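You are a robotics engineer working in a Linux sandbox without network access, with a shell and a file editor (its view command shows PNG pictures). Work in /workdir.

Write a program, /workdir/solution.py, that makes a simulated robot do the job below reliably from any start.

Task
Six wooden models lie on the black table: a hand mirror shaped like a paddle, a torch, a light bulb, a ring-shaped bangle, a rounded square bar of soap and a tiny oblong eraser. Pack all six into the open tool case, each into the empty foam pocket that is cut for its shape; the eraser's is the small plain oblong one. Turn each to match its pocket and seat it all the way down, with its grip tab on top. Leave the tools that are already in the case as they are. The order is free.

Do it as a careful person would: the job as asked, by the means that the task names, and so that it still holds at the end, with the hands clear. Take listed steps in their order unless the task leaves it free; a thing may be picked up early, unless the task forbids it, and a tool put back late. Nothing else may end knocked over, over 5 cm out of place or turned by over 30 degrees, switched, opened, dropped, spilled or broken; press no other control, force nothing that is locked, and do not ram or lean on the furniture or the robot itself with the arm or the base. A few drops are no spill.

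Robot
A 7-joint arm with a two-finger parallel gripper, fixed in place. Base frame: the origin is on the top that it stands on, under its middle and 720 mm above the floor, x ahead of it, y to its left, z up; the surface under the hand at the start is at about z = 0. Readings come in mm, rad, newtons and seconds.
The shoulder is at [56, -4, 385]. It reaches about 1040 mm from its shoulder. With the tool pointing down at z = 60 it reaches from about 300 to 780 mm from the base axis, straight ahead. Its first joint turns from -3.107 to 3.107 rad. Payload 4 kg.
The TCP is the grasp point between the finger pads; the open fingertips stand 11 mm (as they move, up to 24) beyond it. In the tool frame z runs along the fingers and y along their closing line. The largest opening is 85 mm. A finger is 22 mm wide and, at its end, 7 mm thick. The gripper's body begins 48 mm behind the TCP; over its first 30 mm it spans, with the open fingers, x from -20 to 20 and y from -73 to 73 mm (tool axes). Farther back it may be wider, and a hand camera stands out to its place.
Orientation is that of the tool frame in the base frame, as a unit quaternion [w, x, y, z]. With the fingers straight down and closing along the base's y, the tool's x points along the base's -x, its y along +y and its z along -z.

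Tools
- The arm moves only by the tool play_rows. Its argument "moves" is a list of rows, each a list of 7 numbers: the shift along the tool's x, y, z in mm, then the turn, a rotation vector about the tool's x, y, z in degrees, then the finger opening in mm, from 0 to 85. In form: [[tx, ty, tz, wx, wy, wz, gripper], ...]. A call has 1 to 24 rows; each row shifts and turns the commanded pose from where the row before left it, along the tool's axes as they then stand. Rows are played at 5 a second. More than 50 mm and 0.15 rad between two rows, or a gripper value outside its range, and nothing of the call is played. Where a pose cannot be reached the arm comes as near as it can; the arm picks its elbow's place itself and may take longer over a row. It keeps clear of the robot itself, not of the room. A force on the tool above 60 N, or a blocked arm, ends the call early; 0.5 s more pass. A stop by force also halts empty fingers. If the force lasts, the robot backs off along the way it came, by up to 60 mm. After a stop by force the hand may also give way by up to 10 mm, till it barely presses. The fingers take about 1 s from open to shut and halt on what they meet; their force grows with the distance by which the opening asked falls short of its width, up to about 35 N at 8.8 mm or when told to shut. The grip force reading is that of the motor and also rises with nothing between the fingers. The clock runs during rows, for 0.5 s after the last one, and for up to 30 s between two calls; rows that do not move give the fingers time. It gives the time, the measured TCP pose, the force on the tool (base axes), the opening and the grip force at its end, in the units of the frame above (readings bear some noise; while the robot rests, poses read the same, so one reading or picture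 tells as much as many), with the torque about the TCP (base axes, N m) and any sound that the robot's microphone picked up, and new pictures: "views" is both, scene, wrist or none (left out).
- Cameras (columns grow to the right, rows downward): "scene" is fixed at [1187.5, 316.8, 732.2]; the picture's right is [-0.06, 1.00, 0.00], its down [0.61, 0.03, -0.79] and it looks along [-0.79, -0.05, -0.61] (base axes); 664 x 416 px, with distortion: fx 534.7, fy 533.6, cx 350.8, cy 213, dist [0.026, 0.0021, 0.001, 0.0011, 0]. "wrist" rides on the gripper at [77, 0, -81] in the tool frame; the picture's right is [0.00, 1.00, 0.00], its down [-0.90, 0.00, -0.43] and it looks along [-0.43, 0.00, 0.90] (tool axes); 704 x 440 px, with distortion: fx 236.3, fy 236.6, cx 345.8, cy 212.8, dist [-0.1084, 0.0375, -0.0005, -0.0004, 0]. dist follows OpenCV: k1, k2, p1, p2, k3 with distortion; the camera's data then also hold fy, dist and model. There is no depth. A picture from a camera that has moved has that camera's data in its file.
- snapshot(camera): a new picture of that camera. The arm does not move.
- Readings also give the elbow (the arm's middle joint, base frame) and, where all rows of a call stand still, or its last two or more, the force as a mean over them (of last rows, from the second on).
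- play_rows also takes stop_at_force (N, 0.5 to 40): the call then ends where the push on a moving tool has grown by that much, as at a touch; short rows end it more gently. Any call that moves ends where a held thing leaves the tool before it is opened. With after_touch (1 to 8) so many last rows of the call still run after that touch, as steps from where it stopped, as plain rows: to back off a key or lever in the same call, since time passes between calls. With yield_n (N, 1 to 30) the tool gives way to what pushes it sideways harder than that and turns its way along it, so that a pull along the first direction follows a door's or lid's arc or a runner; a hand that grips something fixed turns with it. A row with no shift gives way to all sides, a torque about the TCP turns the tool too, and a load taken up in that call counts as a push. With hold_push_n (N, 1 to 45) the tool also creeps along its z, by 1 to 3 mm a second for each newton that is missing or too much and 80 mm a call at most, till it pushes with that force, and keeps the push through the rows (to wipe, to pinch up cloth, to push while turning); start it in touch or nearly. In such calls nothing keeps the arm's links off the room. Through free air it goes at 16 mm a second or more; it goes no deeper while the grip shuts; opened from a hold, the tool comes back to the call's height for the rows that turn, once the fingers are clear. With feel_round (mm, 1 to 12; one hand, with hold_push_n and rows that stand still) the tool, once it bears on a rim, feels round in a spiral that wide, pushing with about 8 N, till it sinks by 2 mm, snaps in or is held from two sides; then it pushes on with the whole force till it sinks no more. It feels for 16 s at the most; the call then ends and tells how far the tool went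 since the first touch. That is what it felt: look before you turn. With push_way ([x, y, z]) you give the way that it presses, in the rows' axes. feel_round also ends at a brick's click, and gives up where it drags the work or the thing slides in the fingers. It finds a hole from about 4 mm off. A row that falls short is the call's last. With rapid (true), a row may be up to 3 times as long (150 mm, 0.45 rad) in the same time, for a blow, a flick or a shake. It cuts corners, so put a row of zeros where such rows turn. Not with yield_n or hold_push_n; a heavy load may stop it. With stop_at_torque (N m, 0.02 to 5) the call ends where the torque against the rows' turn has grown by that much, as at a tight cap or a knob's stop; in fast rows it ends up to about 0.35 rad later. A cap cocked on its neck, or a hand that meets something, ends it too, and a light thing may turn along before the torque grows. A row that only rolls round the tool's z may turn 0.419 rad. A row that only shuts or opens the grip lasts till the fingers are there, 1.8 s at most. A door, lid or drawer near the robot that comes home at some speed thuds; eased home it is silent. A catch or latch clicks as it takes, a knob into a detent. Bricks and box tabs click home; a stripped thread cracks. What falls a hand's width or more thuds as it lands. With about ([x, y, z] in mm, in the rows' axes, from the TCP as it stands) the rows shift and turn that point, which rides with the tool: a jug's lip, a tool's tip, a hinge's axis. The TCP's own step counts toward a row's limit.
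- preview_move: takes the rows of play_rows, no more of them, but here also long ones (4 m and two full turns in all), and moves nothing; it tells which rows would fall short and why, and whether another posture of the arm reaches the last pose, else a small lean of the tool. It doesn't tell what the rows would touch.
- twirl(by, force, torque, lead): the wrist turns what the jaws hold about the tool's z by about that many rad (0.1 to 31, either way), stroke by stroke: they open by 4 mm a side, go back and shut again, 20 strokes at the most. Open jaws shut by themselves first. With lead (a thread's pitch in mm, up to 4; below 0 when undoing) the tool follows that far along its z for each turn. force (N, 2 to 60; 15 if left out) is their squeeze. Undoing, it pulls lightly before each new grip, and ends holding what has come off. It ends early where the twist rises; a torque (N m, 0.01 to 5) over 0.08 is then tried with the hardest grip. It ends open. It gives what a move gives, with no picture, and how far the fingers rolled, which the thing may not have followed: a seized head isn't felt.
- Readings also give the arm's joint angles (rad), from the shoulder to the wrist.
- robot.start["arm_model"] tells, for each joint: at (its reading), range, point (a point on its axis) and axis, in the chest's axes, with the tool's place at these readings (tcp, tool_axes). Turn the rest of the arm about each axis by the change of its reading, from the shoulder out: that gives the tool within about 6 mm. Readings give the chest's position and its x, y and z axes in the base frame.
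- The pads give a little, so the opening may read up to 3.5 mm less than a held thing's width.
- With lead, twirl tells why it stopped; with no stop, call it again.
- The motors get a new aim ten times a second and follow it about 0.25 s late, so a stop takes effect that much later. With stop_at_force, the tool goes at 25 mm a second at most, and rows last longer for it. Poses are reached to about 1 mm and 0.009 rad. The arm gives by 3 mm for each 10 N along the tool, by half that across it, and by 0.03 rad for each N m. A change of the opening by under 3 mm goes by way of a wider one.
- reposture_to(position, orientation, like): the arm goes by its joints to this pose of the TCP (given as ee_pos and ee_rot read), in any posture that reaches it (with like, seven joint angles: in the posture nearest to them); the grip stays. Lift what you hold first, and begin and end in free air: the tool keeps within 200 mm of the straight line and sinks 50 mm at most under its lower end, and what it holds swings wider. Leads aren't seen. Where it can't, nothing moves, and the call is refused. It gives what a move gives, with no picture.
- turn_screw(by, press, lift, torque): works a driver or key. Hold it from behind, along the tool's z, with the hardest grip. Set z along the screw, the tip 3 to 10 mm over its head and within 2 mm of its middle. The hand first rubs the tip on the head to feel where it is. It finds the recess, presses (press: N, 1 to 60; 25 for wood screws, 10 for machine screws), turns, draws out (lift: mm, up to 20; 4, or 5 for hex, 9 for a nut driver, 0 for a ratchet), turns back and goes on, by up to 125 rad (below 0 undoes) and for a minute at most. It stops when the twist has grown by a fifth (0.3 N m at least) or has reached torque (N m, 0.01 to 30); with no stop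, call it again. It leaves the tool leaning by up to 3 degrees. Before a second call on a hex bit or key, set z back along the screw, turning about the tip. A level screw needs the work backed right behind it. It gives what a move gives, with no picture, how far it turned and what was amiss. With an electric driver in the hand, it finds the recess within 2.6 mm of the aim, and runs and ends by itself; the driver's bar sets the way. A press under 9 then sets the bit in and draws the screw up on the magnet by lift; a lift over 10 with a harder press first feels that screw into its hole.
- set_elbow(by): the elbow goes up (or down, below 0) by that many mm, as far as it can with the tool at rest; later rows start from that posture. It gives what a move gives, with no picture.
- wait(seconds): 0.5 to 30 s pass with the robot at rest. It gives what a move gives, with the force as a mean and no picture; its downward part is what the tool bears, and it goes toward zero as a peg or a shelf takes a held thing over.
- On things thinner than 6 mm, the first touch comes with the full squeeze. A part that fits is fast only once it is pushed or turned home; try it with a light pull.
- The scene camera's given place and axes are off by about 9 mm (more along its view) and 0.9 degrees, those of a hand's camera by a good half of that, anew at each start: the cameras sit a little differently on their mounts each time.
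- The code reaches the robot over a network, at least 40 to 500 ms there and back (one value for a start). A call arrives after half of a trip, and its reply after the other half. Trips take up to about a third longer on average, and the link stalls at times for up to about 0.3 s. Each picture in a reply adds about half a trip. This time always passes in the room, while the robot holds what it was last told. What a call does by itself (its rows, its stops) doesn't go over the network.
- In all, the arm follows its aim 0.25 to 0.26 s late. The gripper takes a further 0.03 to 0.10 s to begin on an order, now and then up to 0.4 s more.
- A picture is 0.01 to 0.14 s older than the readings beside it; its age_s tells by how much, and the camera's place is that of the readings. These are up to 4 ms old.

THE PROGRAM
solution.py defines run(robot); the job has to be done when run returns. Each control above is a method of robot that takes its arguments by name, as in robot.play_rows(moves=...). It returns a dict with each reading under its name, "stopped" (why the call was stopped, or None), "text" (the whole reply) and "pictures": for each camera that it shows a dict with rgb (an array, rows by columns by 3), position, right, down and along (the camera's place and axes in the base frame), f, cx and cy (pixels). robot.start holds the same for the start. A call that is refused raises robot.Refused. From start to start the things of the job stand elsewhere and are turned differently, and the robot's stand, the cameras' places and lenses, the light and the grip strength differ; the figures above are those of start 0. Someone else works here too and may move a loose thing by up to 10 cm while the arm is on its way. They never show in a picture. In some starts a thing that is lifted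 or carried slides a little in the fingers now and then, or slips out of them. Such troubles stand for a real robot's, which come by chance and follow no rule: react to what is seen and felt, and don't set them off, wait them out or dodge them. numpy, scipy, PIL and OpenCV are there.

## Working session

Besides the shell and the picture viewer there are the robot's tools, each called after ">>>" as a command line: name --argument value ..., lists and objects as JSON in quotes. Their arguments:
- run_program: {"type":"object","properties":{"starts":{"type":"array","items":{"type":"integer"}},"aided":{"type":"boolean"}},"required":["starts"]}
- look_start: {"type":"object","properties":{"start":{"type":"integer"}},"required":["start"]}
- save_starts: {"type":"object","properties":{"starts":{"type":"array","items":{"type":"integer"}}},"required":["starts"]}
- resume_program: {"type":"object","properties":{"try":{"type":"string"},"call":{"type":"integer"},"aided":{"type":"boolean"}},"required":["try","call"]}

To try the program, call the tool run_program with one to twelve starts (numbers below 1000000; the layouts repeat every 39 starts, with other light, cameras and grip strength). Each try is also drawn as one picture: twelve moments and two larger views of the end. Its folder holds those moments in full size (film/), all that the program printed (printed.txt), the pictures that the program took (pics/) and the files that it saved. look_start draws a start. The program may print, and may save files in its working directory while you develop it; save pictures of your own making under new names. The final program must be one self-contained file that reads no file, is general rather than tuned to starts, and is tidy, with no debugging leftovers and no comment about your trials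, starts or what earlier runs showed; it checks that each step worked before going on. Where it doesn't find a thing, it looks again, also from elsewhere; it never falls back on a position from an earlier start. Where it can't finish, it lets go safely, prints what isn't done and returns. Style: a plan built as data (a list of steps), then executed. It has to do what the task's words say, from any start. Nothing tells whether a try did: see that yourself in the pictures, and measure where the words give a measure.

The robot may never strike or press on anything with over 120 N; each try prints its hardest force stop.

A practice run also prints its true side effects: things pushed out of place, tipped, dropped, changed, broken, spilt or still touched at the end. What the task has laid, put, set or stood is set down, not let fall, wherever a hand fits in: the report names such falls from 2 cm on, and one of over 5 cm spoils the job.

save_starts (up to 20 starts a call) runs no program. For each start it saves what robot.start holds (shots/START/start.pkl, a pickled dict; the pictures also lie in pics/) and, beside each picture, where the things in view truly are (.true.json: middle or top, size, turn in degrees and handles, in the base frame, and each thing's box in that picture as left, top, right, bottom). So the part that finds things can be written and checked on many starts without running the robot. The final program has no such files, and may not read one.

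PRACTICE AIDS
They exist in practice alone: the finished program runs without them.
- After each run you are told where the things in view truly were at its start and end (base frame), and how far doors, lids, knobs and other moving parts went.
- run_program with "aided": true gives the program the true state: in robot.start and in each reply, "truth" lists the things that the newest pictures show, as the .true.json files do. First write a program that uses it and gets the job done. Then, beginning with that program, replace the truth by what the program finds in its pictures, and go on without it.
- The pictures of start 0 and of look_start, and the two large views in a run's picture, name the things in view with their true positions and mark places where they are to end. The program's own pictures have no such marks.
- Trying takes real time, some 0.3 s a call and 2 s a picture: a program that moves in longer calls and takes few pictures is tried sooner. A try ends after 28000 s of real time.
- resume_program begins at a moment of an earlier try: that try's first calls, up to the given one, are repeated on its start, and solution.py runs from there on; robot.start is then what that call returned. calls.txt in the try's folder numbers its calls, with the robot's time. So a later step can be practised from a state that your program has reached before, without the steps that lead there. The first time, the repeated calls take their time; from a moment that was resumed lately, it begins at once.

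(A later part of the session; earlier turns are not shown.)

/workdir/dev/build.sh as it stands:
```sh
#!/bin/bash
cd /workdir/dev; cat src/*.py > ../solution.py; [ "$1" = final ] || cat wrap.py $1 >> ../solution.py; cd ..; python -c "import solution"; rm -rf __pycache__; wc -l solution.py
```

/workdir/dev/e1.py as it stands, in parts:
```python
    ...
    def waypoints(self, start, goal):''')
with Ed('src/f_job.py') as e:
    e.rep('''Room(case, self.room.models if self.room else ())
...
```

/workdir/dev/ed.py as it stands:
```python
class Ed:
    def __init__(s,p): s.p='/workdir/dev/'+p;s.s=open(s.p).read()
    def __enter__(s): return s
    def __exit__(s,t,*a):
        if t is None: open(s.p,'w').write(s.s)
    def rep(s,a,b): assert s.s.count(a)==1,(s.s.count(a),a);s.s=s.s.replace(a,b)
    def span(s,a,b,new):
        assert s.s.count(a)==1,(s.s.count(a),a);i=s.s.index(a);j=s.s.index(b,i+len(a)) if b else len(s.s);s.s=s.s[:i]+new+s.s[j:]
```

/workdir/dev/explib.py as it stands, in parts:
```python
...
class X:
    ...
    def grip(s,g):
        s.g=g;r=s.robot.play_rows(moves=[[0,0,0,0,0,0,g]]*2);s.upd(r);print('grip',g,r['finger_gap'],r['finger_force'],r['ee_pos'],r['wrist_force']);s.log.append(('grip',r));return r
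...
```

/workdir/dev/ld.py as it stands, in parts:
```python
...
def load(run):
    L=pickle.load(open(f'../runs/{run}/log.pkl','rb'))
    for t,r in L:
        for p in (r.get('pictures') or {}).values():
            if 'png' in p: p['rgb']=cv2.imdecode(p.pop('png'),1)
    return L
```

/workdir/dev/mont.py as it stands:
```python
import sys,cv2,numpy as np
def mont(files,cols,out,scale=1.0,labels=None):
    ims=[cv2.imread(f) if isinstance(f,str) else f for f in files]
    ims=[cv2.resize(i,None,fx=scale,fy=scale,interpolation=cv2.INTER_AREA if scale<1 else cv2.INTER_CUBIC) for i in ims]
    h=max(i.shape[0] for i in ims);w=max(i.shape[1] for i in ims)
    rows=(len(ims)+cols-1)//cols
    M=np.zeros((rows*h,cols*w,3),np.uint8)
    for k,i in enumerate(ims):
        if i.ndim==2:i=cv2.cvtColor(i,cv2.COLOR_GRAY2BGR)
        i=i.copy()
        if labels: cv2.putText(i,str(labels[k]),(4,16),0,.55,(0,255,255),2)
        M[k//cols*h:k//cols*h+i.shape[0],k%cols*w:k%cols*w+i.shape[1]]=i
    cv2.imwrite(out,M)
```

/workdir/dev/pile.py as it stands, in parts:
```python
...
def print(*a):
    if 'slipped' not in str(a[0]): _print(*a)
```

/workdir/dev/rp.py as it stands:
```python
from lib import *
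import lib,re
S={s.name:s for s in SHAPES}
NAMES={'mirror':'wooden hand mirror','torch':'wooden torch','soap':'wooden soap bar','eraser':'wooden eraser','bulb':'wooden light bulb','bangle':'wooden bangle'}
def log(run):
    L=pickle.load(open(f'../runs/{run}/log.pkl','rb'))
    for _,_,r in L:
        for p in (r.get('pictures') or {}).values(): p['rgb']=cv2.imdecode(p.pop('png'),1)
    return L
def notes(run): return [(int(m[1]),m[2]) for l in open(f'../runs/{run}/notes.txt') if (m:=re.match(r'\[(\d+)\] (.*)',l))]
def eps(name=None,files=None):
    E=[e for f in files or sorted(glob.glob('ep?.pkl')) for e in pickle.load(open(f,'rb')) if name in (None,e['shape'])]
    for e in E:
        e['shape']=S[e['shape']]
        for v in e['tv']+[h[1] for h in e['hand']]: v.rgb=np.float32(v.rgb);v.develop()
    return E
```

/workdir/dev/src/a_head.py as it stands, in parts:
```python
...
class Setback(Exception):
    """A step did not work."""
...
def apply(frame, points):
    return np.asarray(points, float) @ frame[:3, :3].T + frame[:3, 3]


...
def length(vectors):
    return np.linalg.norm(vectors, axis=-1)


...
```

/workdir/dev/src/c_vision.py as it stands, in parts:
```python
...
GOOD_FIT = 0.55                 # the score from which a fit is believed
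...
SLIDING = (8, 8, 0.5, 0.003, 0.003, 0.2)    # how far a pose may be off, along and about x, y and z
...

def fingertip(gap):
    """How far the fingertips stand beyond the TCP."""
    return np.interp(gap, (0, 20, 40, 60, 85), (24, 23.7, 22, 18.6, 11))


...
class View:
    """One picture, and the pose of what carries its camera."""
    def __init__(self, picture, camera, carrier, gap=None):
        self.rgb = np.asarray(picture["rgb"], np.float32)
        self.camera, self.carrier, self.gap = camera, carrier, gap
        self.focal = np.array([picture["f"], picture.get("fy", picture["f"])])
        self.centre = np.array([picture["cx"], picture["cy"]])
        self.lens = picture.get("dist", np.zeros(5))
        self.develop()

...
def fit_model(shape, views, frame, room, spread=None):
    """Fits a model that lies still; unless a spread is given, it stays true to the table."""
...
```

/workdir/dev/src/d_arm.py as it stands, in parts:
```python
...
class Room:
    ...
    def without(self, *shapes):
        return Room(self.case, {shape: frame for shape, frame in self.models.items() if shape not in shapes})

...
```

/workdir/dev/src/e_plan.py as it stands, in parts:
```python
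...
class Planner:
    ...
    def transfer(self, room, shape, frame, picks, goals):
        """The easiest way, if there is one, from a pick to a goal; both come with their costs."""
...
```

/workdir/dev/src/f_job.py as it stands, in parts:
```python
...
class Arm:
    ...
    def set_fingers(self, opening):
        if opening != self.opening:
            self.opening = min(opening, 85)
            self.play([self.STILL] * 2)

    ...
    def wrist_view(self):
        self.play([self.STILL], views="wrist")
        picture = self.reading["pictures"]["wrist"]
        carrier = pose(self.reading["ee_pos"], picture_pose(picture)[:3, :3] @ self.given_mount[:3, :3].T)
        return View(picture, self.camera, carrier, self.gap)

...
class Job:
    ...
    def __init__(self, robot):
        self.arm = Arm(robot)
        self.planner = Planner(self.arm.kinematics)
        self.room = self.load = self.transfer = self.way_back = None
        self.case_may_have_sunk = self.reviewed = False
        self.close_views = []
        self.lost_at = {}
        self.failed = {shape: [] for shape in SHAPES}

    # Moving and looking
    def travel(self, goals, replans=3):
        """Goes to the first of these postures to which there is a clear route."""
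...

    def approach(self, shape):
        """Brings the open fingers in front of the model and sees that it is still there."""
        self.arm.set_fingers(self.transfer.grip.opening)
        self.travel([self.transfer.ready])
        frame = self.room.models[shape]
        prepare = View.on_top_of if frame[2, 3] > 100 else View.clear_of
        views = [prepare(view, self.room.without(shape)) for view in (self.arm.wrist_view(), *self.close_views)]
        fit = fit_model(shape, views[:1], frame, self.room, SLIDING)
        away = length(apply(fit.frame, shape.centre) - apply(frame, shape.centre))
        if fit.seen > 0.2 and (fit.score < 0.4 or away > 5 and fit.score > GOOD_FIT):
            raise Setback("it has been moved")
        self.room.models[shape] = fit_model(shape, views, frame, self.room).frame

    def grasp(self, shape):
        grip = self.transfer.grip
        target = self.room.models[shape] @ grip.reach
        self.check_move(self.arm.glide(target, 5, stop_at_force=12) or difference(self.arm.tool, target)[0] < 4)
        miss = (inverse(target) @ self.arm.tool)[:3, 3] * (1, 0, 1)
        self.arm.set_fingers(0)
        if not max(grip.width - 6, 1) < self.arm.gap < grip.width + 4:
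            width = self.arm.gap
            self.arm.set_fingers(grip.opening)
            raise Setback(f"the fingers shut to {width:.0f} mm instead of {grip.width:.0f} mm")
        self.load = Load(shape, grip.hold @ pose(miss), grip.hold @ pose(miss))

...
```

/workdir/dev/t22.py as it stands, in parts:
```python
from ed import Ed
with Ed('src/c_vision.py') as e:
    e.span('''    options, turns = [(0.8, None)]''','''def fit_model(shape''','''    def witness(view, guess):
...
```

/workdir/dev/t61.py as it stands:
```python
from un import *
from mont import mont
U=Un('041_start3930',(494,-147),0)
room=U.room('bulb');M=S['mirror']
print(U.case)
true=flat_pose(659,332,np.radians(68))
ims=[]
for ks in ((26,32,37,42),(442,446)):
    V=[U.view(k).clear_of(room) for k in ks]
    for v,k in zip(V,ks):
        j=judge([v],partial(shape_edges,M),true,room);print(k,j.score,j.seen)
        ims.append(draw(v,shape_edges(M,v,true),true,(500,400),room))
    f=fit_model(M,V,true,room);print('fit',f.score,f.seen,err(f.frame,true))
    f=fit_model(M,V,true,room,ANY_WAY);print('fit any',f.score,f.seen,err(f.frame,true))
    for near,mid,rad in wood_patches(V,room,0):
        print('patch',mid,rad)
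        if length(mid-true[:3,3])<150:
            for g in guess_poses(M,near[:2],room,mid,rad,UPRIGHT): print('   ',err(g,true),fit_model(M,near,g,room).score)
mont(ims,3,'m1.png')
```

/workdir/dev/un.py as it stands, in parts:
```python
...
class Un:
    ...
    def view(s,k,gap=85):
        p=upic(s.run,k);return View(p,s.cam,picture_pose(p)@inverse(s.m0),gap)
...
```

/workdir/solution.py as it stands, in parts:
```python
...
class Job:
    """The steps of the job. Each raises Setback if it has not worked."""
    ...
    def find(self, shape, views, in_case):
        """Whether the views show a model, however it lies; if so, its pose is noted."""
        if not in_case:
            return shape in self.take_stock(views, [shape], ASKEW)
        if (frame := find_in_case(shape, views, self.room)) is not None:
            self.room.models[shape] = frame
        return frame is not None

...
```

```bash
cd /workdir/dev; python - <<'E'
from ed import Ed
with Ed('src/c_vision.py') as e:
    e.rep('''        self.rgb = np.asarray(picture["rgb"], np.float32)
''','''        self.rgb = brightened(np.asarray(picture["rgb"], np.float32))
''')
    e.rep('''def fingertip(gap):''','''def brightened(rgb):
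    """A picture, scaled up if its camera shows even the highlights as grey."""
    white = np.percentile(cv2.blur(rgb[..., 0], (3, 3)), 99.9)
    return rgb * np.float32(245 / np.clip(white, 150, 245))


def fingertip(gap):''')
with Ed('src/f_job.py') as e:
    e.rep('''        self.lost_at = {}
''','''        self.lost_at = {}
        self.doubted_at = np.inf
''')
    e.span('''    def approach(self, shape):''','''    def grasp(self, shape):''','''    def approach(self, shape):
        """Brings the open fingers in front of the model and sees that it is still there.

        This one view does not outweigh a second inspection that has found it in the same place.
        """
        self.arm.set_fingers(self.transfer.grip.opening)
        self.travel([self.transfer.ready])
        frame = self.room.models[shape]
        prepare = View.on_top_of if frame[2, 3] > 100 else View.clear_of
        views = [prepare(view, self.room.without(shape)) for view in (self.arm.wrist_view(), *self.close_views)]
        fit, place = fit_model(shape, views[:1], frame, self.room, SLIDING), apply(frame, shape.centre)
        away = length(apply(fit.frame, shape.centre) - place)
        if fit.seen > 0.2 and (fit.score < 0.4 or away > 5 and fit.score > GOOD_FIT):
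            if length(place - self.doubted_at) > 4:
                self.doubted_at = place
                raise Setback("it seems to have been moved")
            del views[0]
        self.room.models[shape] = fit_model(shape, views, frame, self.room).frame

''')
E
python t60.py | grep -v "^ \["; python t61.py; cat src/e_plan.py
```

```text
0.941112465368423 1.090921
bulb [576.8  35.9 192.6]
mirror [678.8 373.9   6.9]
soap [287.1 449.   12. ]
eraser [202.4 268.1   8.2]
bangle [223.3 588.7   7.6]
[502.6 427.5  23.3] 96.61079380451211 [[ 0.89  0.11 -0.44]
judge 0.3536472556211542 0.8456375838926175 fit 0.38769735792878435 0.8466666666666667 [-1.9   0.36  0.04]
all 0.7141793407232642 [502.6 427.5  23.4]
[502.5 427.5  23.5] 96.4463910456092 [[ 0.89  0.11 -0.44]
judge 0.3476031546906164 0.8580645161290322 fit 0.3626878534204505 0.8709677419354839 [-2.03  1.01 -0.1 ]
all 0.7076225583542857 [502.4 427.4  23.5]
[[  1.    -0.01   0.   500.72]
 [  0.01   1.     0.   -51.36]
 [ -0.    -0.     1.     0.92]
 [  0.     0.     0.     1.  ]]
26 0.8922426226852398 0.9705882352941176
32 0.4702780187928243 1.0
37 0.0 0.0
42 0.0 0.0
fit 0.8458947711292955 0.576171875 [ 3.23 -2.92 -0.06  0.    0.02  0.4 ]
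fit any 0.8534356067353408 0.5750487329434698 [ 3.21 -3.38 -0.42 -0.1   0.56 -0.24]
patch [664.91 333.03   0.  ] 134.41014099121094
    [ 5.12 -3.14  0.    0.    0.   -0.5 ] 0.8464086813594339
    [ 2.56 -1.63  0.    0.    0.    7.  ] 0.8461920402168466
    [122.49   0.5    0.     0.     0.   179.5 ] 0.43879081339961884
    [ 122.18    6.12    0.     -0.     -0.   -173.  ] 0.44233620779598065
    [119.95 -10.11   0.     0.     0.   172.  ] 0.43805964052988516
patch [-48.81 236.01   0.  ] 33.05134582519531
patch [205.49 265.06   0.  ] 21.96866226196289
patch [314.09 338.74   0.  ] 41.080177307128906
patch [289.15 449.44   0.  ] 36.311248779296875
patch [226.53 586.93   0.  ] 39.37329864501953
patch [574.31 693.04   0.  ] 122.7977294921875
442 0.7444742337113767 1.0
446 0.485381169372085 1.0
fit 0.9167267413748938 1.0 [ 0.4  -2.1  -0.04  0.01  0.02  0.7 ]
fit any 0.9196706732567199 1.0 [ 0.45 -2.09 -0.04  0.16  0.26  0.64]
patch [660.86 333.13   0.  ] 133.10841369628906
    [ 0.13 -0.78  0.    0.    0.   -0.5 ] 0.9166759466492822
    [ 2.58 -1.39  0.    0.    0.    7.  ] 0.9164638894127128
patch [196.14 265.67   0.  ] 36.77305221557617
patch [486.62 412.37   0.  ] 103.45447540283203
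patch [284.77 447.57   0.  ] 42.99327850341797
patch [216.   589.85   0.  ] 56.1650390625
patch [685.66 715.04   0.  ] 56.812904357910156

# ---------------------------------------------------------------------------------- planning

STANDOFF = pose((0, 0, -55))    # from a grip back to where the hand takes its last look
HOVER = 45                      # height of a carried model over the foam or table before it is lowered


@dataclass(eq=False)
class Grip:
    hold: np.ndarray            # the tool's pose in the model's frame once the fingers are shut
    reach: np.ndarray           # the same before that; it differs where shutting turns the model
    width: float
    opening: float
    cost: float
    packs: bool = False         # whether it is true and deep enough to seat the model with
    firm: bool = True           # whether it is deep enough to turn the model over with


@dataclass
class Transfer:
    """How a model gets from where it lies to its pocket, or to a better place on the table."""
    grip: Grip
    ready: np.ndarray           # posture before the grip
    escape: list                # shifts that lift the model clear
    goal: np.ndarray            # the model's pose at the end, in the case's frame
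    hover: np.ndarray           # posture over the goal


def tab_grips(shape):
    """Grips across and along the tab, leaning about the closing line."""
    long, thick, _ = shape.tab_size
    full = min(14.5, (shape.seat @ shape.tab)[2, 3] - FOAM_TOP - 1.5)
    overhang = shape.centre[0] - shape.tab[0, 3]
    balance = np.clip(overhang, min(11 - long / 2, 0), max(long / 2 - 11, 0))
    kinds = [(full, 0), (8, 0), (full, 0.3), (full, -0.3), (full, 0.6), (full, -0.6)]
    for quarter, lean, (depth, twist) in itertools.product(range(4), np.radians(np.arange(-60, 61, 5)), kinds):
        lengthwise, sunk = quarter % 2, depth - 11 * abs(np.sin(lean))
        if sunk < 2 or lengthwise and twist:
            continue
        width, along = (long, 0) if lengthwise else (thick, balance)
        middle = shape.tab @ flat_pose(along, 0, quarter * np.pi / 2) @ TOOL_DOWN
        hold = (middle @ pose((0, 0, 0.7 * sunk), (0, lean, 0))
                @ pose((0, 0, 0.3 * sunk / np.cos(lean) - fingertip(width))))
        lever = 0 if lengthwise else abs(overhang - balance)
        cost = (1.2 * lengthwise + 0.09 * lever + (1.5 if lean > 0 else 3) * lean ** 2 + 4 * abs(twist)
                + 0.5 * (full - depth))
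        # A model that hangs off the side of the pads may swing, which a leaning hand's camera cannot see.
        packs = (depth, twist) == kinds[0] and -0.62 < lean < (0.2 if lever > 8 else 1.1)
        yield Grip(hold, turned_about(middle[:3, 3], (0, 0, twist)) @ hold, width, width + 26 + 25 * abs(twist),
                   cost, packs)


def body_grips(shape):
    """Grips from all round on the body and the ends of the tab, for a model that does not stand upright."""
    depths, pitch = ((7, 2), 5) if shape.axle is None else ((7,), 15)
    ends = [(apply(shape.tab, (0, 0, -below)), shape.tab[:3, 0], shape.tab_size[0]) for below in (0, 5)]
    for (middle, way, width), depth, lean in [*itertools.product(shape.pinches, depths, range(0, 360, pitch)),
                                              *itertools.product(ends, (3, 0.5), range(0, 360, 5))]:
        for side in (0, np.pi):
            hold = (pose(middle, turn_onto((0, 1, 0), way)) @ pose(turn=(0, np.radians(lean), 0))
                    @ pose((0, 0, depth - fingertip(width)), (0, 0, side)))
            yield Grip(hold, hold, width, width + 14, 6.5 - 0.3 * depth, firm=depth > 1)


def rough_grips(shape, frame):
    """Level grips across the middle of a model as it lies, whatever its faces are like there."""
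    probes = np.array(list(itertools.product((-12, 0, 12), np.arange(-46, 47, 2), np.arange(0, -36, -5))))
    middle = apply(frame, shape.centre)
    height = middle[2] - apply(frame, shape.corners)[:, 2].min()
    for yaw, lean in np.radians(list(itertools.product(range(0, 360, 15), (-45, -30, -15, 0, 15, 30, 45, 55, 65)))):
        back = max((2.5 + 11 * abs(np.sin(lean)) - height), -2)
        tips = inverse(frame) @ pose(middle + (0, 0, back), (0, 0, yaw)) @ pose(turn=(0, np.pi + lean, 0))
        inside = probes[shape.close_distance(apply(tips, probes)) < 0.5, 1]
        if len(inside) and 8 < (width := np.ptp(inside) + 1) < 72:
            hold = tips @ pose((0, (inside.min() + inside.max()) / 2, -fingertip(width)))
            yield Grip(hold, hold, width, width + 12, 6 + 0.05 * width)


def touches(shape, frame, way):
    """Tool poses in which shut fingers take a model along this way, and their costs.

    At best the fingertips stand behind a part of it; else they press lightly on its top.
    """
    def space(tools):
        return (shape.close_distance(carry(inverse(frame) @ tools, balls[:, :3])) - balls[:, 3]).min(1)

    corners, balls, step = apply(frame, shape.corners), hand_balls(0), 8 * unit(way)
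    low, high = corners.min(0), corners.max(0)
    spots = np.vstack([grid(low - 9, high + 9, 3, z) for z in np.arange(low[2] + 7, high[2] + 7, 3)])
    now, later = (shape.close_distance(apply(inverse(frame), spots + shift)) for shift in (0, step - (0, 0, 5)))
    spots = np.random.default_rng(0).permutation(spots[(now > 5) & (now < 8) & (later < now - 4)])[:50]
    leans = [(0, lean, 0) for lean in (-35, 0, 30, 50, 65, 75)] + [(lean, 0, 0) for lean in (-55, 55)]
    turns = np.array([flat_pose(0, 0, yaw) @ pose(turn=lean) @ TOOL_DOWN
                      @ pose((7 * np.sign(lean[1]), 4 * np.sign(lean[0]), 4 - fingertip(0)))
                      for yaw in np.radians(np.arange(0, 360, 30)) for lean in np.radians(leans)])
    spots = np.repeat(spots, len(turns), 0)
    tools = np.array([shifted(turn, spot) for spot, turn in zip(spots, itertools.cycle(turns))])
    before, after = space(tools), space(shifted(tools, step))
    good = (before > 0.5) & ((after < -2) | (space(raised(tools, -5)) < before - 4))
    tools[:, 2, 3] -= (before + 4) * (after > -2)
    costs = 0.1 * length(np.cross(spots - apply(frame, shape.centre), unit(way))) + 0.6 * (after - before)
    return tools[good], costs[good]


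@cache
def grips_on(shape):
    """All grips in which only the pads touch the model."""
    def fits(grip):
        balls = hand_balls(grip.width + 3)
        return (shape.close_distance(apply(grip.hold, balls[:, :3])) > balls[:, 3] - 1.5).all()

    return list(filter(fits, [*tab_grips(shape), *body_grips(shape)]))


def clears_table(frame, grip, margin):
    """Whether the hand, open or shut, stays above the table with this grip on a model that lies so."""
    up = (frame @ grip.hold)[2]
    return up[2] < -0.2 and all((balls[:, :3] @ up[:3] + up[3] - balls[:, 3]).min() > margin
                                for balls in map(hand_balls, (grip.width, grip.opening)))


@cache
def stages(shape):
    """The poses in which a model can be let go on the table, best first.

    Each comes with the grips that suit it, and those among them that lead on to a better pose.
    """
    steady = [rest for rest in shape.rests if apply(rest, shape.centre)[2] < shape.centre[2] + 22]
    result, useful = [], {grip: 0 for grip in grips_on(shape) if grip.packs}
    for frame in [steady[0], *shape.tilts, *steady[1:]]:
        grips = [grip for grip in grips_on(shape) if grip.firm and clears_table(frame, grip, 3.5)]
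        stays = any(frame is rest for rest in steady)
        onward = {grip: cost for grip, cost in useful.items() if stays and clears_table(frame, grip, 1)}
        if onward or not stays:
            result.append((frame, set(grips), onward))
            useful = dict.fromkeys(grips, 3 * tilt_of(frame)) | useful
    return result


def rise_over(shape, frame):
    """How far a model is lifted from where it lies or is to lie."""
    lowest = apply(frame, shape.corners)[:, 2].min()
    return HOVER + (max(FOAM_TOP - lowest, 0) if lowest > 100 else 0)


class Planner:
    """Chooses postures, routes, viewpoints and grips."""

    JOINT_WEIGHTS = np.array([1, 1, 0.8, 0.8, 0.6, 0.6, 0.4])

    def __init__(self, kinematics):
        self.kinematics = kinematics

    def effort(self, a, b):
        return length((a - b) * self.JOINT_WEIGHTS)

    def route(self, room, start, goal, gap, load=None):
        """Postures from start to goal, such that even moves of the joints between them hit nothing."""
        nodes = np.vstack([start, goal, self.waypoints(start, goal)])
        ends, at_ends = self.margins(room, nodes[:2], gap, load)

        def free(joints):
            # A tight place at either end may be left and entered, on a way that widens.
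            places, margins = self.margins(room, joints, gap, load)
            away = length(places[:, None] - ends)[..., None]
            wanted = np.minimum((at_ends - (2, 6, 0.2, 25) + (0.08, 0.4, 0, 0) * away).min(1), (22, 95, 0.8, 220))
            return (margins > wanted).all(1)

        nodes = np.vstack([nodes[:2], nodes[2:][free(nodes[2:])]])
        stops = self.kinematics.forward(nodes)[0][:, :3, 3] * (1, 1, 2) * bool(load)    # a load stays low and near
        costs, checked = self.effort(nodes[:, None], nodes) + length(stops[:, None] - stops) / 500 + 0.2, set()
        while len(checked) < 400:
            totals, following = dijkstra(costs, indices=1, return_predecessors=True)
            if np.isinf(totals[0]):
                break
            path = [0]
            while path[-1] != 1:
                path.append(following[path[-1]])
            for a, b in set(itertools.pairwise(path)) - checked:
                checked.add((a, b))
                if not free(np.linspace(nodes[a], nodes[b], 7 + int(self.effort(nodes[a], nodes[b]) / 0.03))).all():
                    costs[a, b] = costs[b, a] = np.inf
                    costs[[a, b]] += 0.002 * len(checked)       # so that other waypoints get their turn
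                    break
            else:
                return nodes[path]
        return None

    def way_out(self, room, joints):
        """A posture with room to spare, on the way along which the clearance grows fastest."""
        steps = 0.04 * unit(list(itertools.product(*[(0, 1, -1)] * 4, *[(0,)] * 3)))
        for _ in range(12):
            clearance = self.margins(room, joints + steps, 85, None)[1][:, 0]
            if clearance[0] < 25:
                joints = joints + steps[clearance.argmax()]
        return joints

    def waypoints(self, start, goal):
        """Postures above and beside the direct way."""
        seeds = np.linspace(start, goal, 4)
        tools = self.kinematics.forward(seeds)[0]
        targets = np.array([shifted(tool, (x, y, z)) for tool in tools
                            for x, y in ((0, 0), (90, 0), (-90, 0), (0, 90), (0, -90))
                            for z in (tools[[0, -1], 2, 3].max() - tool[2, 3], 40, 130, 250, 380)])
        joints, _ = self.kinematics.follow(np.repeat(seeds, len(targets) // len(seeds), 0), targets)
        reared = [seeds - angle * np.eye(7)[1] for angle in (0.15, 0.35, 0.6)]
        high = [seeds * (1, 0, 0, 0, 1, 1, 1) + (0, q2, 0, q4, 0, 0, 0) for q2, q4 in ((0.3, 1.3), (-0.1, 1.5))]
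        # With the upper arm erect, the elbow can change sides while the hand stays where it is.
        bearings = np.linspace(*np.arctan2(tools[[0, -1], 1, 3], tools[[0, -1], 0, 3]), len(seeds))
        erect = [(seed[0], 0, seed[0] - bearing, q4, 0, 1.5, seed[6])
                 for seed, bearing in zip(seeds, bearings) for q4 in (1.3, 1.6)]
        joints = np.vstack([joints, *reared, *high, erect])
        return joints[self.kinematics.slack(joints) > 0.02]

    def margins(self, room, joints, gap, load):
        """The tool's places, each with its clearance and height, and how level and far from an edge a load is."""
        tools, balls = self.kinematics.forward(joints)[0], hand_balls(gap, load)
        clearance = np.minimum(room.clearance(tools, balls), self.kinematics.link_clearance(joints, room))
        height = (carry(tools, balls[:, :3])[..., 2] - balls[:, 3]).min(1)
        level = inside = np.ones(len(tools))
        if load:
            level, inside = tools[:, 2, :3] @ load.hold[2, :3], room.from_edges(tools[:, :3, 3])
        return tools[:, :3, 3], np.column_stack([clearance, height, level, inside])

    def viewpoints(self, room, joints, mount, point, distance, slant, earlier, margin):
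        """Postures that show a point from about this distance and slant, unlike earlier views; best first."""
        sight = np.array([-np.sin(0.2), 0, np.cos(0.2)])
        turns = Rotation.from_euler("ZYX", list(itertools.product(
            np.radians(np.arange(0, 360, 22.5)), np.pi + np.array([-0.4, -0.1, 0.2, 0.5, 0.8, 1.05]),
            (-0.5, 0, 0.5)))).as_matrix()
        tools = np.array([pose(point - turn @ (mount[:3, 3] + distance * sight), turn) for turn in turns])
        tools = tools[room.clearance(tools, hand_balls(85)) > margin]
        rays = tools[:, :3, :3] @ sight
        around = point + prism(arc(0, 0, distance / 5, count=7), 0)
        costs = (3 * np.abs(np.arccos(np.clip(-rays[:, 2], -1, 1)) - slant)
                 + 6 * room.hides(carry(tools, mount[None, :3, 3]), around).mean(1))
        for view in earlier:
            costs += 2.5 * np.exp(-(length(rays - unit(point - view.eye[:3, 3])) / 0.55) ** 2)
            costs += 1.2 * np.exp(-length(tools[:, :3, 1] - view.carrier[:3, 1]) ** 2)
        postures, index = self.kinematics.postures(tools)
        costs = costs[index] + self.kinematics.strain(postures) + 0.5 * self.effort(postures, joints)
        clear = self.kinematics.link_clearance(postures, room) > margin
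        return postures[clear][np.argsort(costs[clear])]

    def stances(self, room, tools, backs, gaps, origins=None):
        """For each tool pose, the best posture at the pose from which the hand glides in, and its cost.

        With origins, the cost includes the way from these postures.
        """
        costs, best = np.full(len(tools), np.inf), np.zeros((len(tools), 7))
        clear = np.zeros(len(tools), bool)
        for gap in set(gaps):
            same = np.equal(gaps, gap)
            clear[same] = np.minimum(*(room.clearance(frames[same], hand_balls(gap))
                                       for frames in (tools, backs))) > 0
        outer, index = self.kinematics.postures(backs[clear])
        index = np.flatnonzero(clear)[index]
        inner, good = self.kinematics.follow(outer, tools[index])
        links = np.minimum(*(self.kinematics.link_clearance(joints, room) for joints in (inner, outer)))
        good &= (self.kinematics.slack(inner) > 0.03) & (links > 8)
        values = (np.maximum(self.kinematics.strain(inner), self.kinematics.strain(outer))
                  + 1.5 * ramp(links, 50, 8) ** 2 + 2 * ramp(room.clearance(tools, HAND_BALLS), 20, 0)[index] ** 2)
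        if origins is not None:
            values += 0.6 * self.effort(origins[index], outer)
        for k in np.flatnonzero(good):
            if values[k] < costs[index[k]]:
                costs[index[k]], best[index[k]] = values[k], outer[k]
        return costs, best

    def picks(self, room, frame, grips):
        tools = frame @ np.array([grip.reach for grip in grips])
        costs, postures = self.stances(room, tools, tools @ STANDOFF, [grip.opening for grip in grips])
        return costs + [grip.cost for grip in grips], postures

    def places(self, room, shape, goal, grips, origins=None):
        tools = room.case @ goal @ np.array([grip.hold for grip in grips])
        gaps = [grip.width + 14 for grip in grips]
        return self.stances(room, tools, raised(tools, rise_over(shape, goal)), gaps, origins)

    def escape(self, room, shape, frame, grip, posture):
        """Shifts that lift a gripped model, out from under the case if need be, and the posture after them."""
        tool, load = frame @ grip.reach, Load(shape, grip.hold)
        balls = hand_balls(grip.width, load)
        ways, hop, spare = prism(arc(0, 0, 1, count=13)[:-1], 0) @ room.case[:3, :3].T, np.array([0, 0, 12]), 12
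        if room.pins(shape, frame):     # it cannot rise, and the arm yields as it pulls
            ways, hop, spare = room.way_free(shape, frame)[None], np.zeros(3), 35
        for span in (0, 25, 50, 80, 120, 170):
            options = []
            for way in span * ways[:12 if span else 1]:
                shifts = [hop, way + hop, way + (0, 0, rise_over(shape, frame))]
                track = np.vstack([np.linspace(a, b, 6) for a, b in itertools.pairwise(shifts)])
                tools = np.array([shifted(tool, shift) for shift in track])
                clearance = room.clearance(tools, balls)
                overhead = room.from_things(apply(tool, load.points) + way + (0, 0, 140)).min()
                if overhead < spare or clearance.min() < min(clearance[0], 6) - 1:
                    continue
                joints, reached = self.kinematics.follow(np.tile(posture, (len(tools), 1)), tools, 8)
                if (reached.all() and self.kinematics.slack(joints).min() > 0
                        and self.kinematics.link_clearance(joints, room).min() > 8):
                    options.append((min(overhead, 30) + clearance.mean(), shifts, joints[-1]))
            if options:
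                return max(options, key=lambda option: option[0])[1:]
        return None, None

    def transfer(self, room, shape, frame, picks, goals):
        """The easiest way, if there is one, from a pick to a goal; both come with their costs."""
        if not picks:
            return None
        costs, readies, grips = zip(*picks)
        options = []
        for goal, goal_cost in goals:
            more, hovers = self.places(room, shape, goal, grips, np.array(readies))
            options += [(cost, grip, ready, goal, hover)
                        for cost, grip, ready, hover in zip(more + costs + goal_cost, grips, readies, hovers)
                        if np.isfinite(cost)]
        for _, grip, ready, goal, hover in sorted(options, key=lambda option: option[0])[:12]:
            shifts, lifted = self.escape(room, shape, frame, grip, ready)
            if shifts and self.route(room, lifted, hover, grip.width, Load(shape, grip.hold)) is not None:
                return Transfer(grip, ready, shifts, goal, hover)
        return None

    def awkwardness(self, room, shape, spots):
        """A cost for places on the table: far from the arm's easy reach, hemmed in or near an edge."""
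        space = np.minimum(*(room.from_things(spots + (0, 0, z)) for z in (10, 60)))
        return (np.abs(length(spots[:, :2] - self.kinematics.shoulder[:2]) - 540)
                - 2 * np.minimum(space, shape.radius + 70) - 2 * np.minimum(room.from_edges(spots), 280))

    def free_places(self, room, shape, frame, stage):
        """Clear places on the table, the handiest first, each as the poses in which the model fits there."""
        spots = apply(room.table, grid((-520, 400), (220, 740), 40, 0).reshape(-1, 3))
        costs = self.awkwardness(room, shape, spots) + 0.3 * length(spots - frame[:3, 3])
        tried = []
        for spot in spots[np.argsort(costs)]:
            if all(length(spot - other) > 90 for other in tried):
                tried.append(spot)
                goals = np.array([pose(spot, (0, 0, yaw)) @ stage for yaw in np.radians(np.arange(0, 360, 30))])
                clear = room.from_things(carry(goals, shape.cloud)).min(1) > 30
                if clear.any():
                    yield inverse(room.case) @ goals[clear]

    def staging(self, room, shape, frame, picks, stage, onward):
        """A transfer to a place on the table where the onward grips, given with their costs, are in reach."""
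        grips = sorted(onward, key=lambda grip: onward[grip] + grip.cost)[:24]
        later = [onward[grip] for grip in grips]
        for goals in itertools.islice(self.free_places(room, shape, frame, stage), 6 if picks else 0):
            costs = [(self.picks(room, room.case @ goal, grips)[0] + later).min() if grips else 0 for goal in goals]
            if found := self.transfer(room, shape, frame, picks[:40], zip(goals, costs)):
                return found
        return None

    def possible_picks(self, room, frame, grips, failed=()):
        """Cost, posture and grip for the grips in reach, best first; a kind that keeps failing comes last."""
        def doubt(grip):
            alike = sum(np.trace(other.hold[:3, :3].T @ grip.hold[:3, :3]) > 1 + 2 * np.cos(0.5) for other in failed)
            return 3 * max(alike - 1, 0)

        grips = [grip for grip in grips if clears_table(frame, grip, 0.5)]
        picks = zip(*self.picks(room, frame, grips), grips) if grips else ()
        return sorted(((cost + doubt(grip), ready, grip) for cost, ready, grip in picks if np.isfinite(cost)),
                      key=lambda pick: pick[0])

    def transfers(self, room, shape, failed=()):
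        """Straight to the pocket where one grip serves both ends; else to the table, as upright as can be."""
        frame, room = room.models[shape], room.without(shape)
        picks = self.possible_picks(room, frame, grips_on(shape), failed)
        yield self.transfer(room, shape, frame, [pick for pick in picks if pick[2].packs],
                            [(seat, 0) for seat in shape.seats])
        for stage, suited, onward in stages(shape):
            if stage is shape.rests[0]:
                to_seat = np.min([self.places(room, shape, seat, onward)[0] for seat in shape.seats], axis=0)
                onward = dict(zip(onward, to_seat))
            yield self.staging(room, shape, frame, [pick for pick in picks if pick[2] in suited], stage, onward)
        picks += self.possible_picks(room, frame, rough_grips(shape, frame), failed)
        yield self.staging(room, shape, frame, picks, shape.on_table(frame[:3, :3]), {})

    def pull(self, room, shape):
        """A transfer to the table for a pinned model, with one finger behind it."""
        frame, room = room.models[shape], room.without(shape)
        way = room.way_free(shape, frame)
        grips = [grip for grip in grips_on(shape) if grip.firm and abs((frame @ grip.hold)[:3, 1] @ way) > 0.8]
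        picks = self.possible_picks(room, frame, grips)
        return self.staging(room, shape, frame, picks, shape.on_table(frame[:3, :3]), {})

    def drags(self, room, shape):
        """Posture, tool pose and shift with which shut fingers can draw a model to a handier place."""
        frame, room = room.models[shape], room.without(shape)
        middle, cloud = apply(frame, shape.centre) * (1, 1, 0), apply(frame, shape.cloud)
        ways = prism(arc(0, 0, 70, count=17)[:-1], 0) @ room.table[:3, :3].T
        for way in ways[np.argsort(self.awkwardness(room, shape, middle + ways))[:8]]:
            space = room.from_things(np.linspace(cloud, cloud + way, 6)).min(1)
            tools, costs = touches(shape, frame, way)
            if len(tools) and space.min() > min(space[0], 10) - 6:
                (before, readies), (after, _) = (self.stances(room, ends, ends @ STANDOFF, [0] * len(tools))
                                                 for ends in (tools, shifted(tools, way)))
                costs = costs + before + after
                if np.isfinite(costs.min()):
                    yield readies[costs.argmin()], tools[costs.argmin()], way
```

```bash
cd /workdir/dev; python - <<'E'
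from mont import mont
ks=[124,129,137,144,153,157,162,166,179,182,190,194,204,218,223,227,231,234,243,247]
mont([f'../runs/041_start3930/pics/{k:03d}_wrist.png' for k in ks],4,'m1.png',0.55,ks)
E
```

```text
(no output)
```

View /workdir/dev/m1.png

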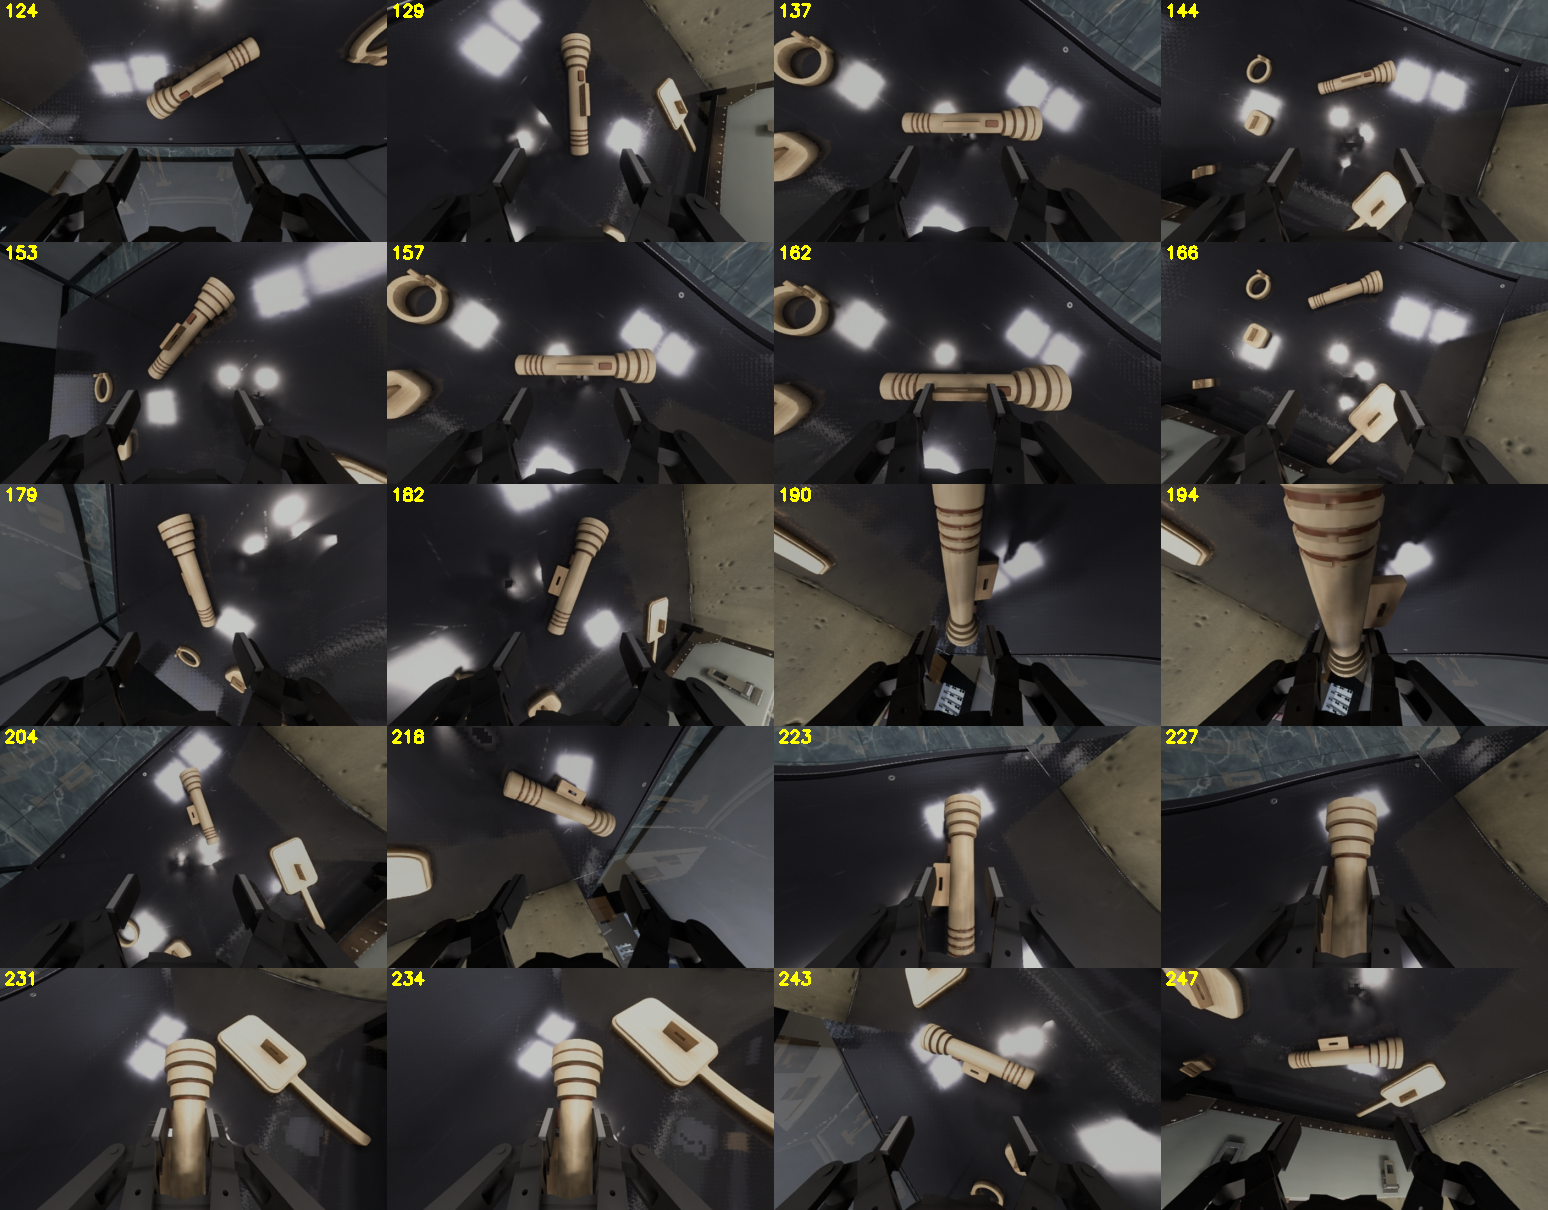

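```bash
cd /workdir/dev; ./build.sh final; python lint.py; sed -n 228,246p ../runs/041_start3930/calls.txt | tr '\n' ';'; python - <<'E'
import json,glob
for k in (234,243,247):
    p=json.load(open(f'../runs/041_start3930/pics/{k}_wrist.json'));print(k,{a:b for a,b in p.items() if 'time' in a or 'age' in a or a=='position'})
for s in (31,70,7831):
  for f in glob.glob(f'../shots/{s}/pics/*.true.json'):
    t=json.load(open(f));t=t if isinstance(t,list) else t.get('things',t)
    for x in t:
        if 'perfume' in str(x): print(s,str(x)[:170])
E
```

```text
2098 solution.py
unused local remeasure_case shape
unused local carry shape
max line 119 over 120: []
['print(f"{task.name}: {setback}")', 'print(f"Not packed: {\', \'.join(left)}." if left else "All six models are in their pockets.")']
228 658.5 s play_rows;229 690.9 s reposture_to;230 693.7 s reposture_to;231 696.4 s reposture_to;232 697.3 s play_rows;233 728.7 s play_rows;234 731.2 s reposture_to;235 733.7 s reposture_to;236 734.5 s play_rows;237 736.0 s play_rows;238 738.7 s reposture_to;239 741.3 s reposture_to;240 743.9 s reposture_to;241 744.8 s play_rows;242 747.6 s reposture_to;243 750.2 s reposture_to;244 751.1 s play_rows;245 781.8 s reposture_to;246 784.6 s reposture_to;234 {'position': [496.2, 430.2, 155.3], 'age_s': 0.03}
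243 {'position': [424.7, 353.1, 232.2], 'age_s': 0.018}
247 {'position': [446.5, 548.6, 218.8], 'age_s': 0.025}
31 {'name': 'wooden perfume bottle', 'centre': [314.0, -307.0, 215.0], 'size': [48.0, 94.0, 83.0], 'yaw': 27.0, 'tilt': 91, 'foot_top_z': [189.0, 241.0], 'box': [204, 92, 25
31 {'name': 'wooden perfume bottle', 'centre': [314.0, -307.0, 215.0], 'size': [48.0, 94.0, 83.0], 'yaw': 27.0, 'tilt': 91, 'foot_top_z': [189.0, 241.0], 'box': [209, 208, 2
```

>>> resume_program --try "041_start3930" --call 228

```text
start 3930: the program ran to its end; ended at 1436 s after 304 calls; force stops 0; side effects: none; picture: runs/045_start3930/film.png
truly, at the start (base frame, mm): wooden hand mirror middle [659.0, 332.0, 18.0], turned 68.0 degrees; mirror pocket top [494.0, -147.0, 189.0], turned 0.0 degrees; wooden bangle middle [224.0, 587.0, 16.0], turned 175.0 degrees; bangle pocket top [486.0, -52.0, 191.0], turned 60.0 degrees; wooden eraser middle [201.0, 268.0, 16.0], turned -151.0 degrees; eraser pocket top [404.0, -97.0, 193.0], turned -90.0 degrees; wooden soap bar middle [288.0, 450.0, 20.0], turned 85.0 degrees; soap pocket top [580.0, -51.0, 185.0], turned -90.0 degrees; wooden light bulb middle [305.0, 351.0, 38.0], turned -120.0 degrees; bulb pocket top [571.0, 29.0, 165.0], turned -128.0 degrees; wooden torch middle [559.0, 667.0, 29.0], turned 30.0 degrees; torch pocket top [642.0, 106.0, 173.0], turned 180.0 degrees; tool case lid middle [513.0, -379.0, 477.0], turned to 93.9 degrees (shut 0.0, open 94.0); wooden perfume bottle middle [307.0, -104.0, 209.0], turned 92.0 degrees; large wooden spanner middle [388.0, 32.0, 211.0], turned 1.0 degrees; perfume bottle cap middle [306.0, -141.0, 197.0], turned 90.0 degrees
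truly, at the end (base frame, mm): wooden hand mirror middle [494.0, -147.0, 207.0], turned 0.0 degrees; mirror pocket top [494.0, -147.0, 189.0], turned 0.0 degrees; wooden bangle middle [485.0, -51.0, 207.0], turned 60.0 degrees; bangle pocket top [486.0, -52.0, 191.0], turned 60.0 degrees; wooden eraser middle [403.0, -96.0, 208.0], turned 90.0 degrees; eraser pocket top [404.0, -97.0, 193.0], turned -90.0 degrees; wooden soap bar middle [579.0, -50.0, 204.0], turned 0.0 degrees; soap pocket top [580.0, -51.0, 185.0], turned -90.0 degrees; wooden light bulb middle [572.0, 28.0, 203.0], turned -128.0 degrees; bulb pocket top [571.0, 29.0, 165.0], turned -128.0 degrees; wooden torch middle [641.0, 106.0, 201.0], turned -180.0 degrees; torch pocket top [642.0, 106.0, 173.0], turned 180.0 degrees; large wooden spanner middle [388.0, 32.0, 211.0], turned 1.0 degrees; wooden screwdriver middle [376.0, 105.0, 205.0], turned 180.0 degrees; wooden perfume bottle middle [307.0, -104.0, 209.0], turned 92.0 degrees; perfume bottle cap middle [306.0, -141.0, 197.0], turned 90.0 degrees
truly, parts that move: tool case lid turns from 0 (shut) to 94 (open) degrees: 93.9 at the start, 93.9 to 93.9 on the way, 93.9 at the end; far case latch turns from 0 (shut) to 176 (open) degrees: 176 at the start, 176 to 176 on the way, 176 at the end; near case latch turns from 0 (shut) to 176 (open) degrees: 176 at the start, 176 to 176 on the way, 176 at the end; near stay arm turns from -4 (shut) to 175 (open) degrees: -0 at the start, -0 to -0 on the way, -0 at the end; far stay arm turns from -4 (shut) to 175 (open) degrees: -0 at the start, -0 to -0 on the way, -0 at the end; near stay link turns from 0 (shut) to 178 (open) degrees: -0 at the start, -0 to -0 on the way, -0 at the end; far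 stay link turns from 0 (shut) to 178 (open) degrees: -0 at the start, -0 to -0 on the way, -0 at the end
All six models are in their pockets.
```

```bash
cd /workdir/dev; cat > t64.py <<'E'
from un import *
from types import SimpleNamespace as N
U=Un('041_start3930',(494,-147),0)
job=Job(N(start=U.start));job.room=U.room('bulb');T=S['torch']
job.travel=lambda g:None;job.arm.set_fingers=lambda o:None;job.transfer=N(grip=N(opening=64),ready=0)
for ks,a in (((269,272,277),282),((287,290,295),300)):
    job.close_views=[U.view(k) for k in ks];print(job.find(T,job.close_views,False))
    job.arm.wrist_view=lambda:U.view(a,64)
    try: job.approach(T);print('goes on',apply(job.room.models[T],(0,0,29)))
    except Setback as s: print(s)
E
python t64.py; cp -r src old/src10; cat src/*.py | md5sum; md5sum ../solution.py
```

```text
True
goes on [484.35 423.88  21.73]
True
goes on [484.21 423.87  21.82]
4ca71dd050f2d863fd215d4ad853481a  -
4ca71dd050f2d863fd215d4ad853481a  ../solution.py
```

```bash
cd /workdir/dev; sed 's/^U=Un/lib.brightened=lambda rgb:rgb\nU=Un/' t64.py > t65.py; python t65.py
```

```text
True
it seems to have been moved
True
goes on [484.22 423.61  22.11]
```

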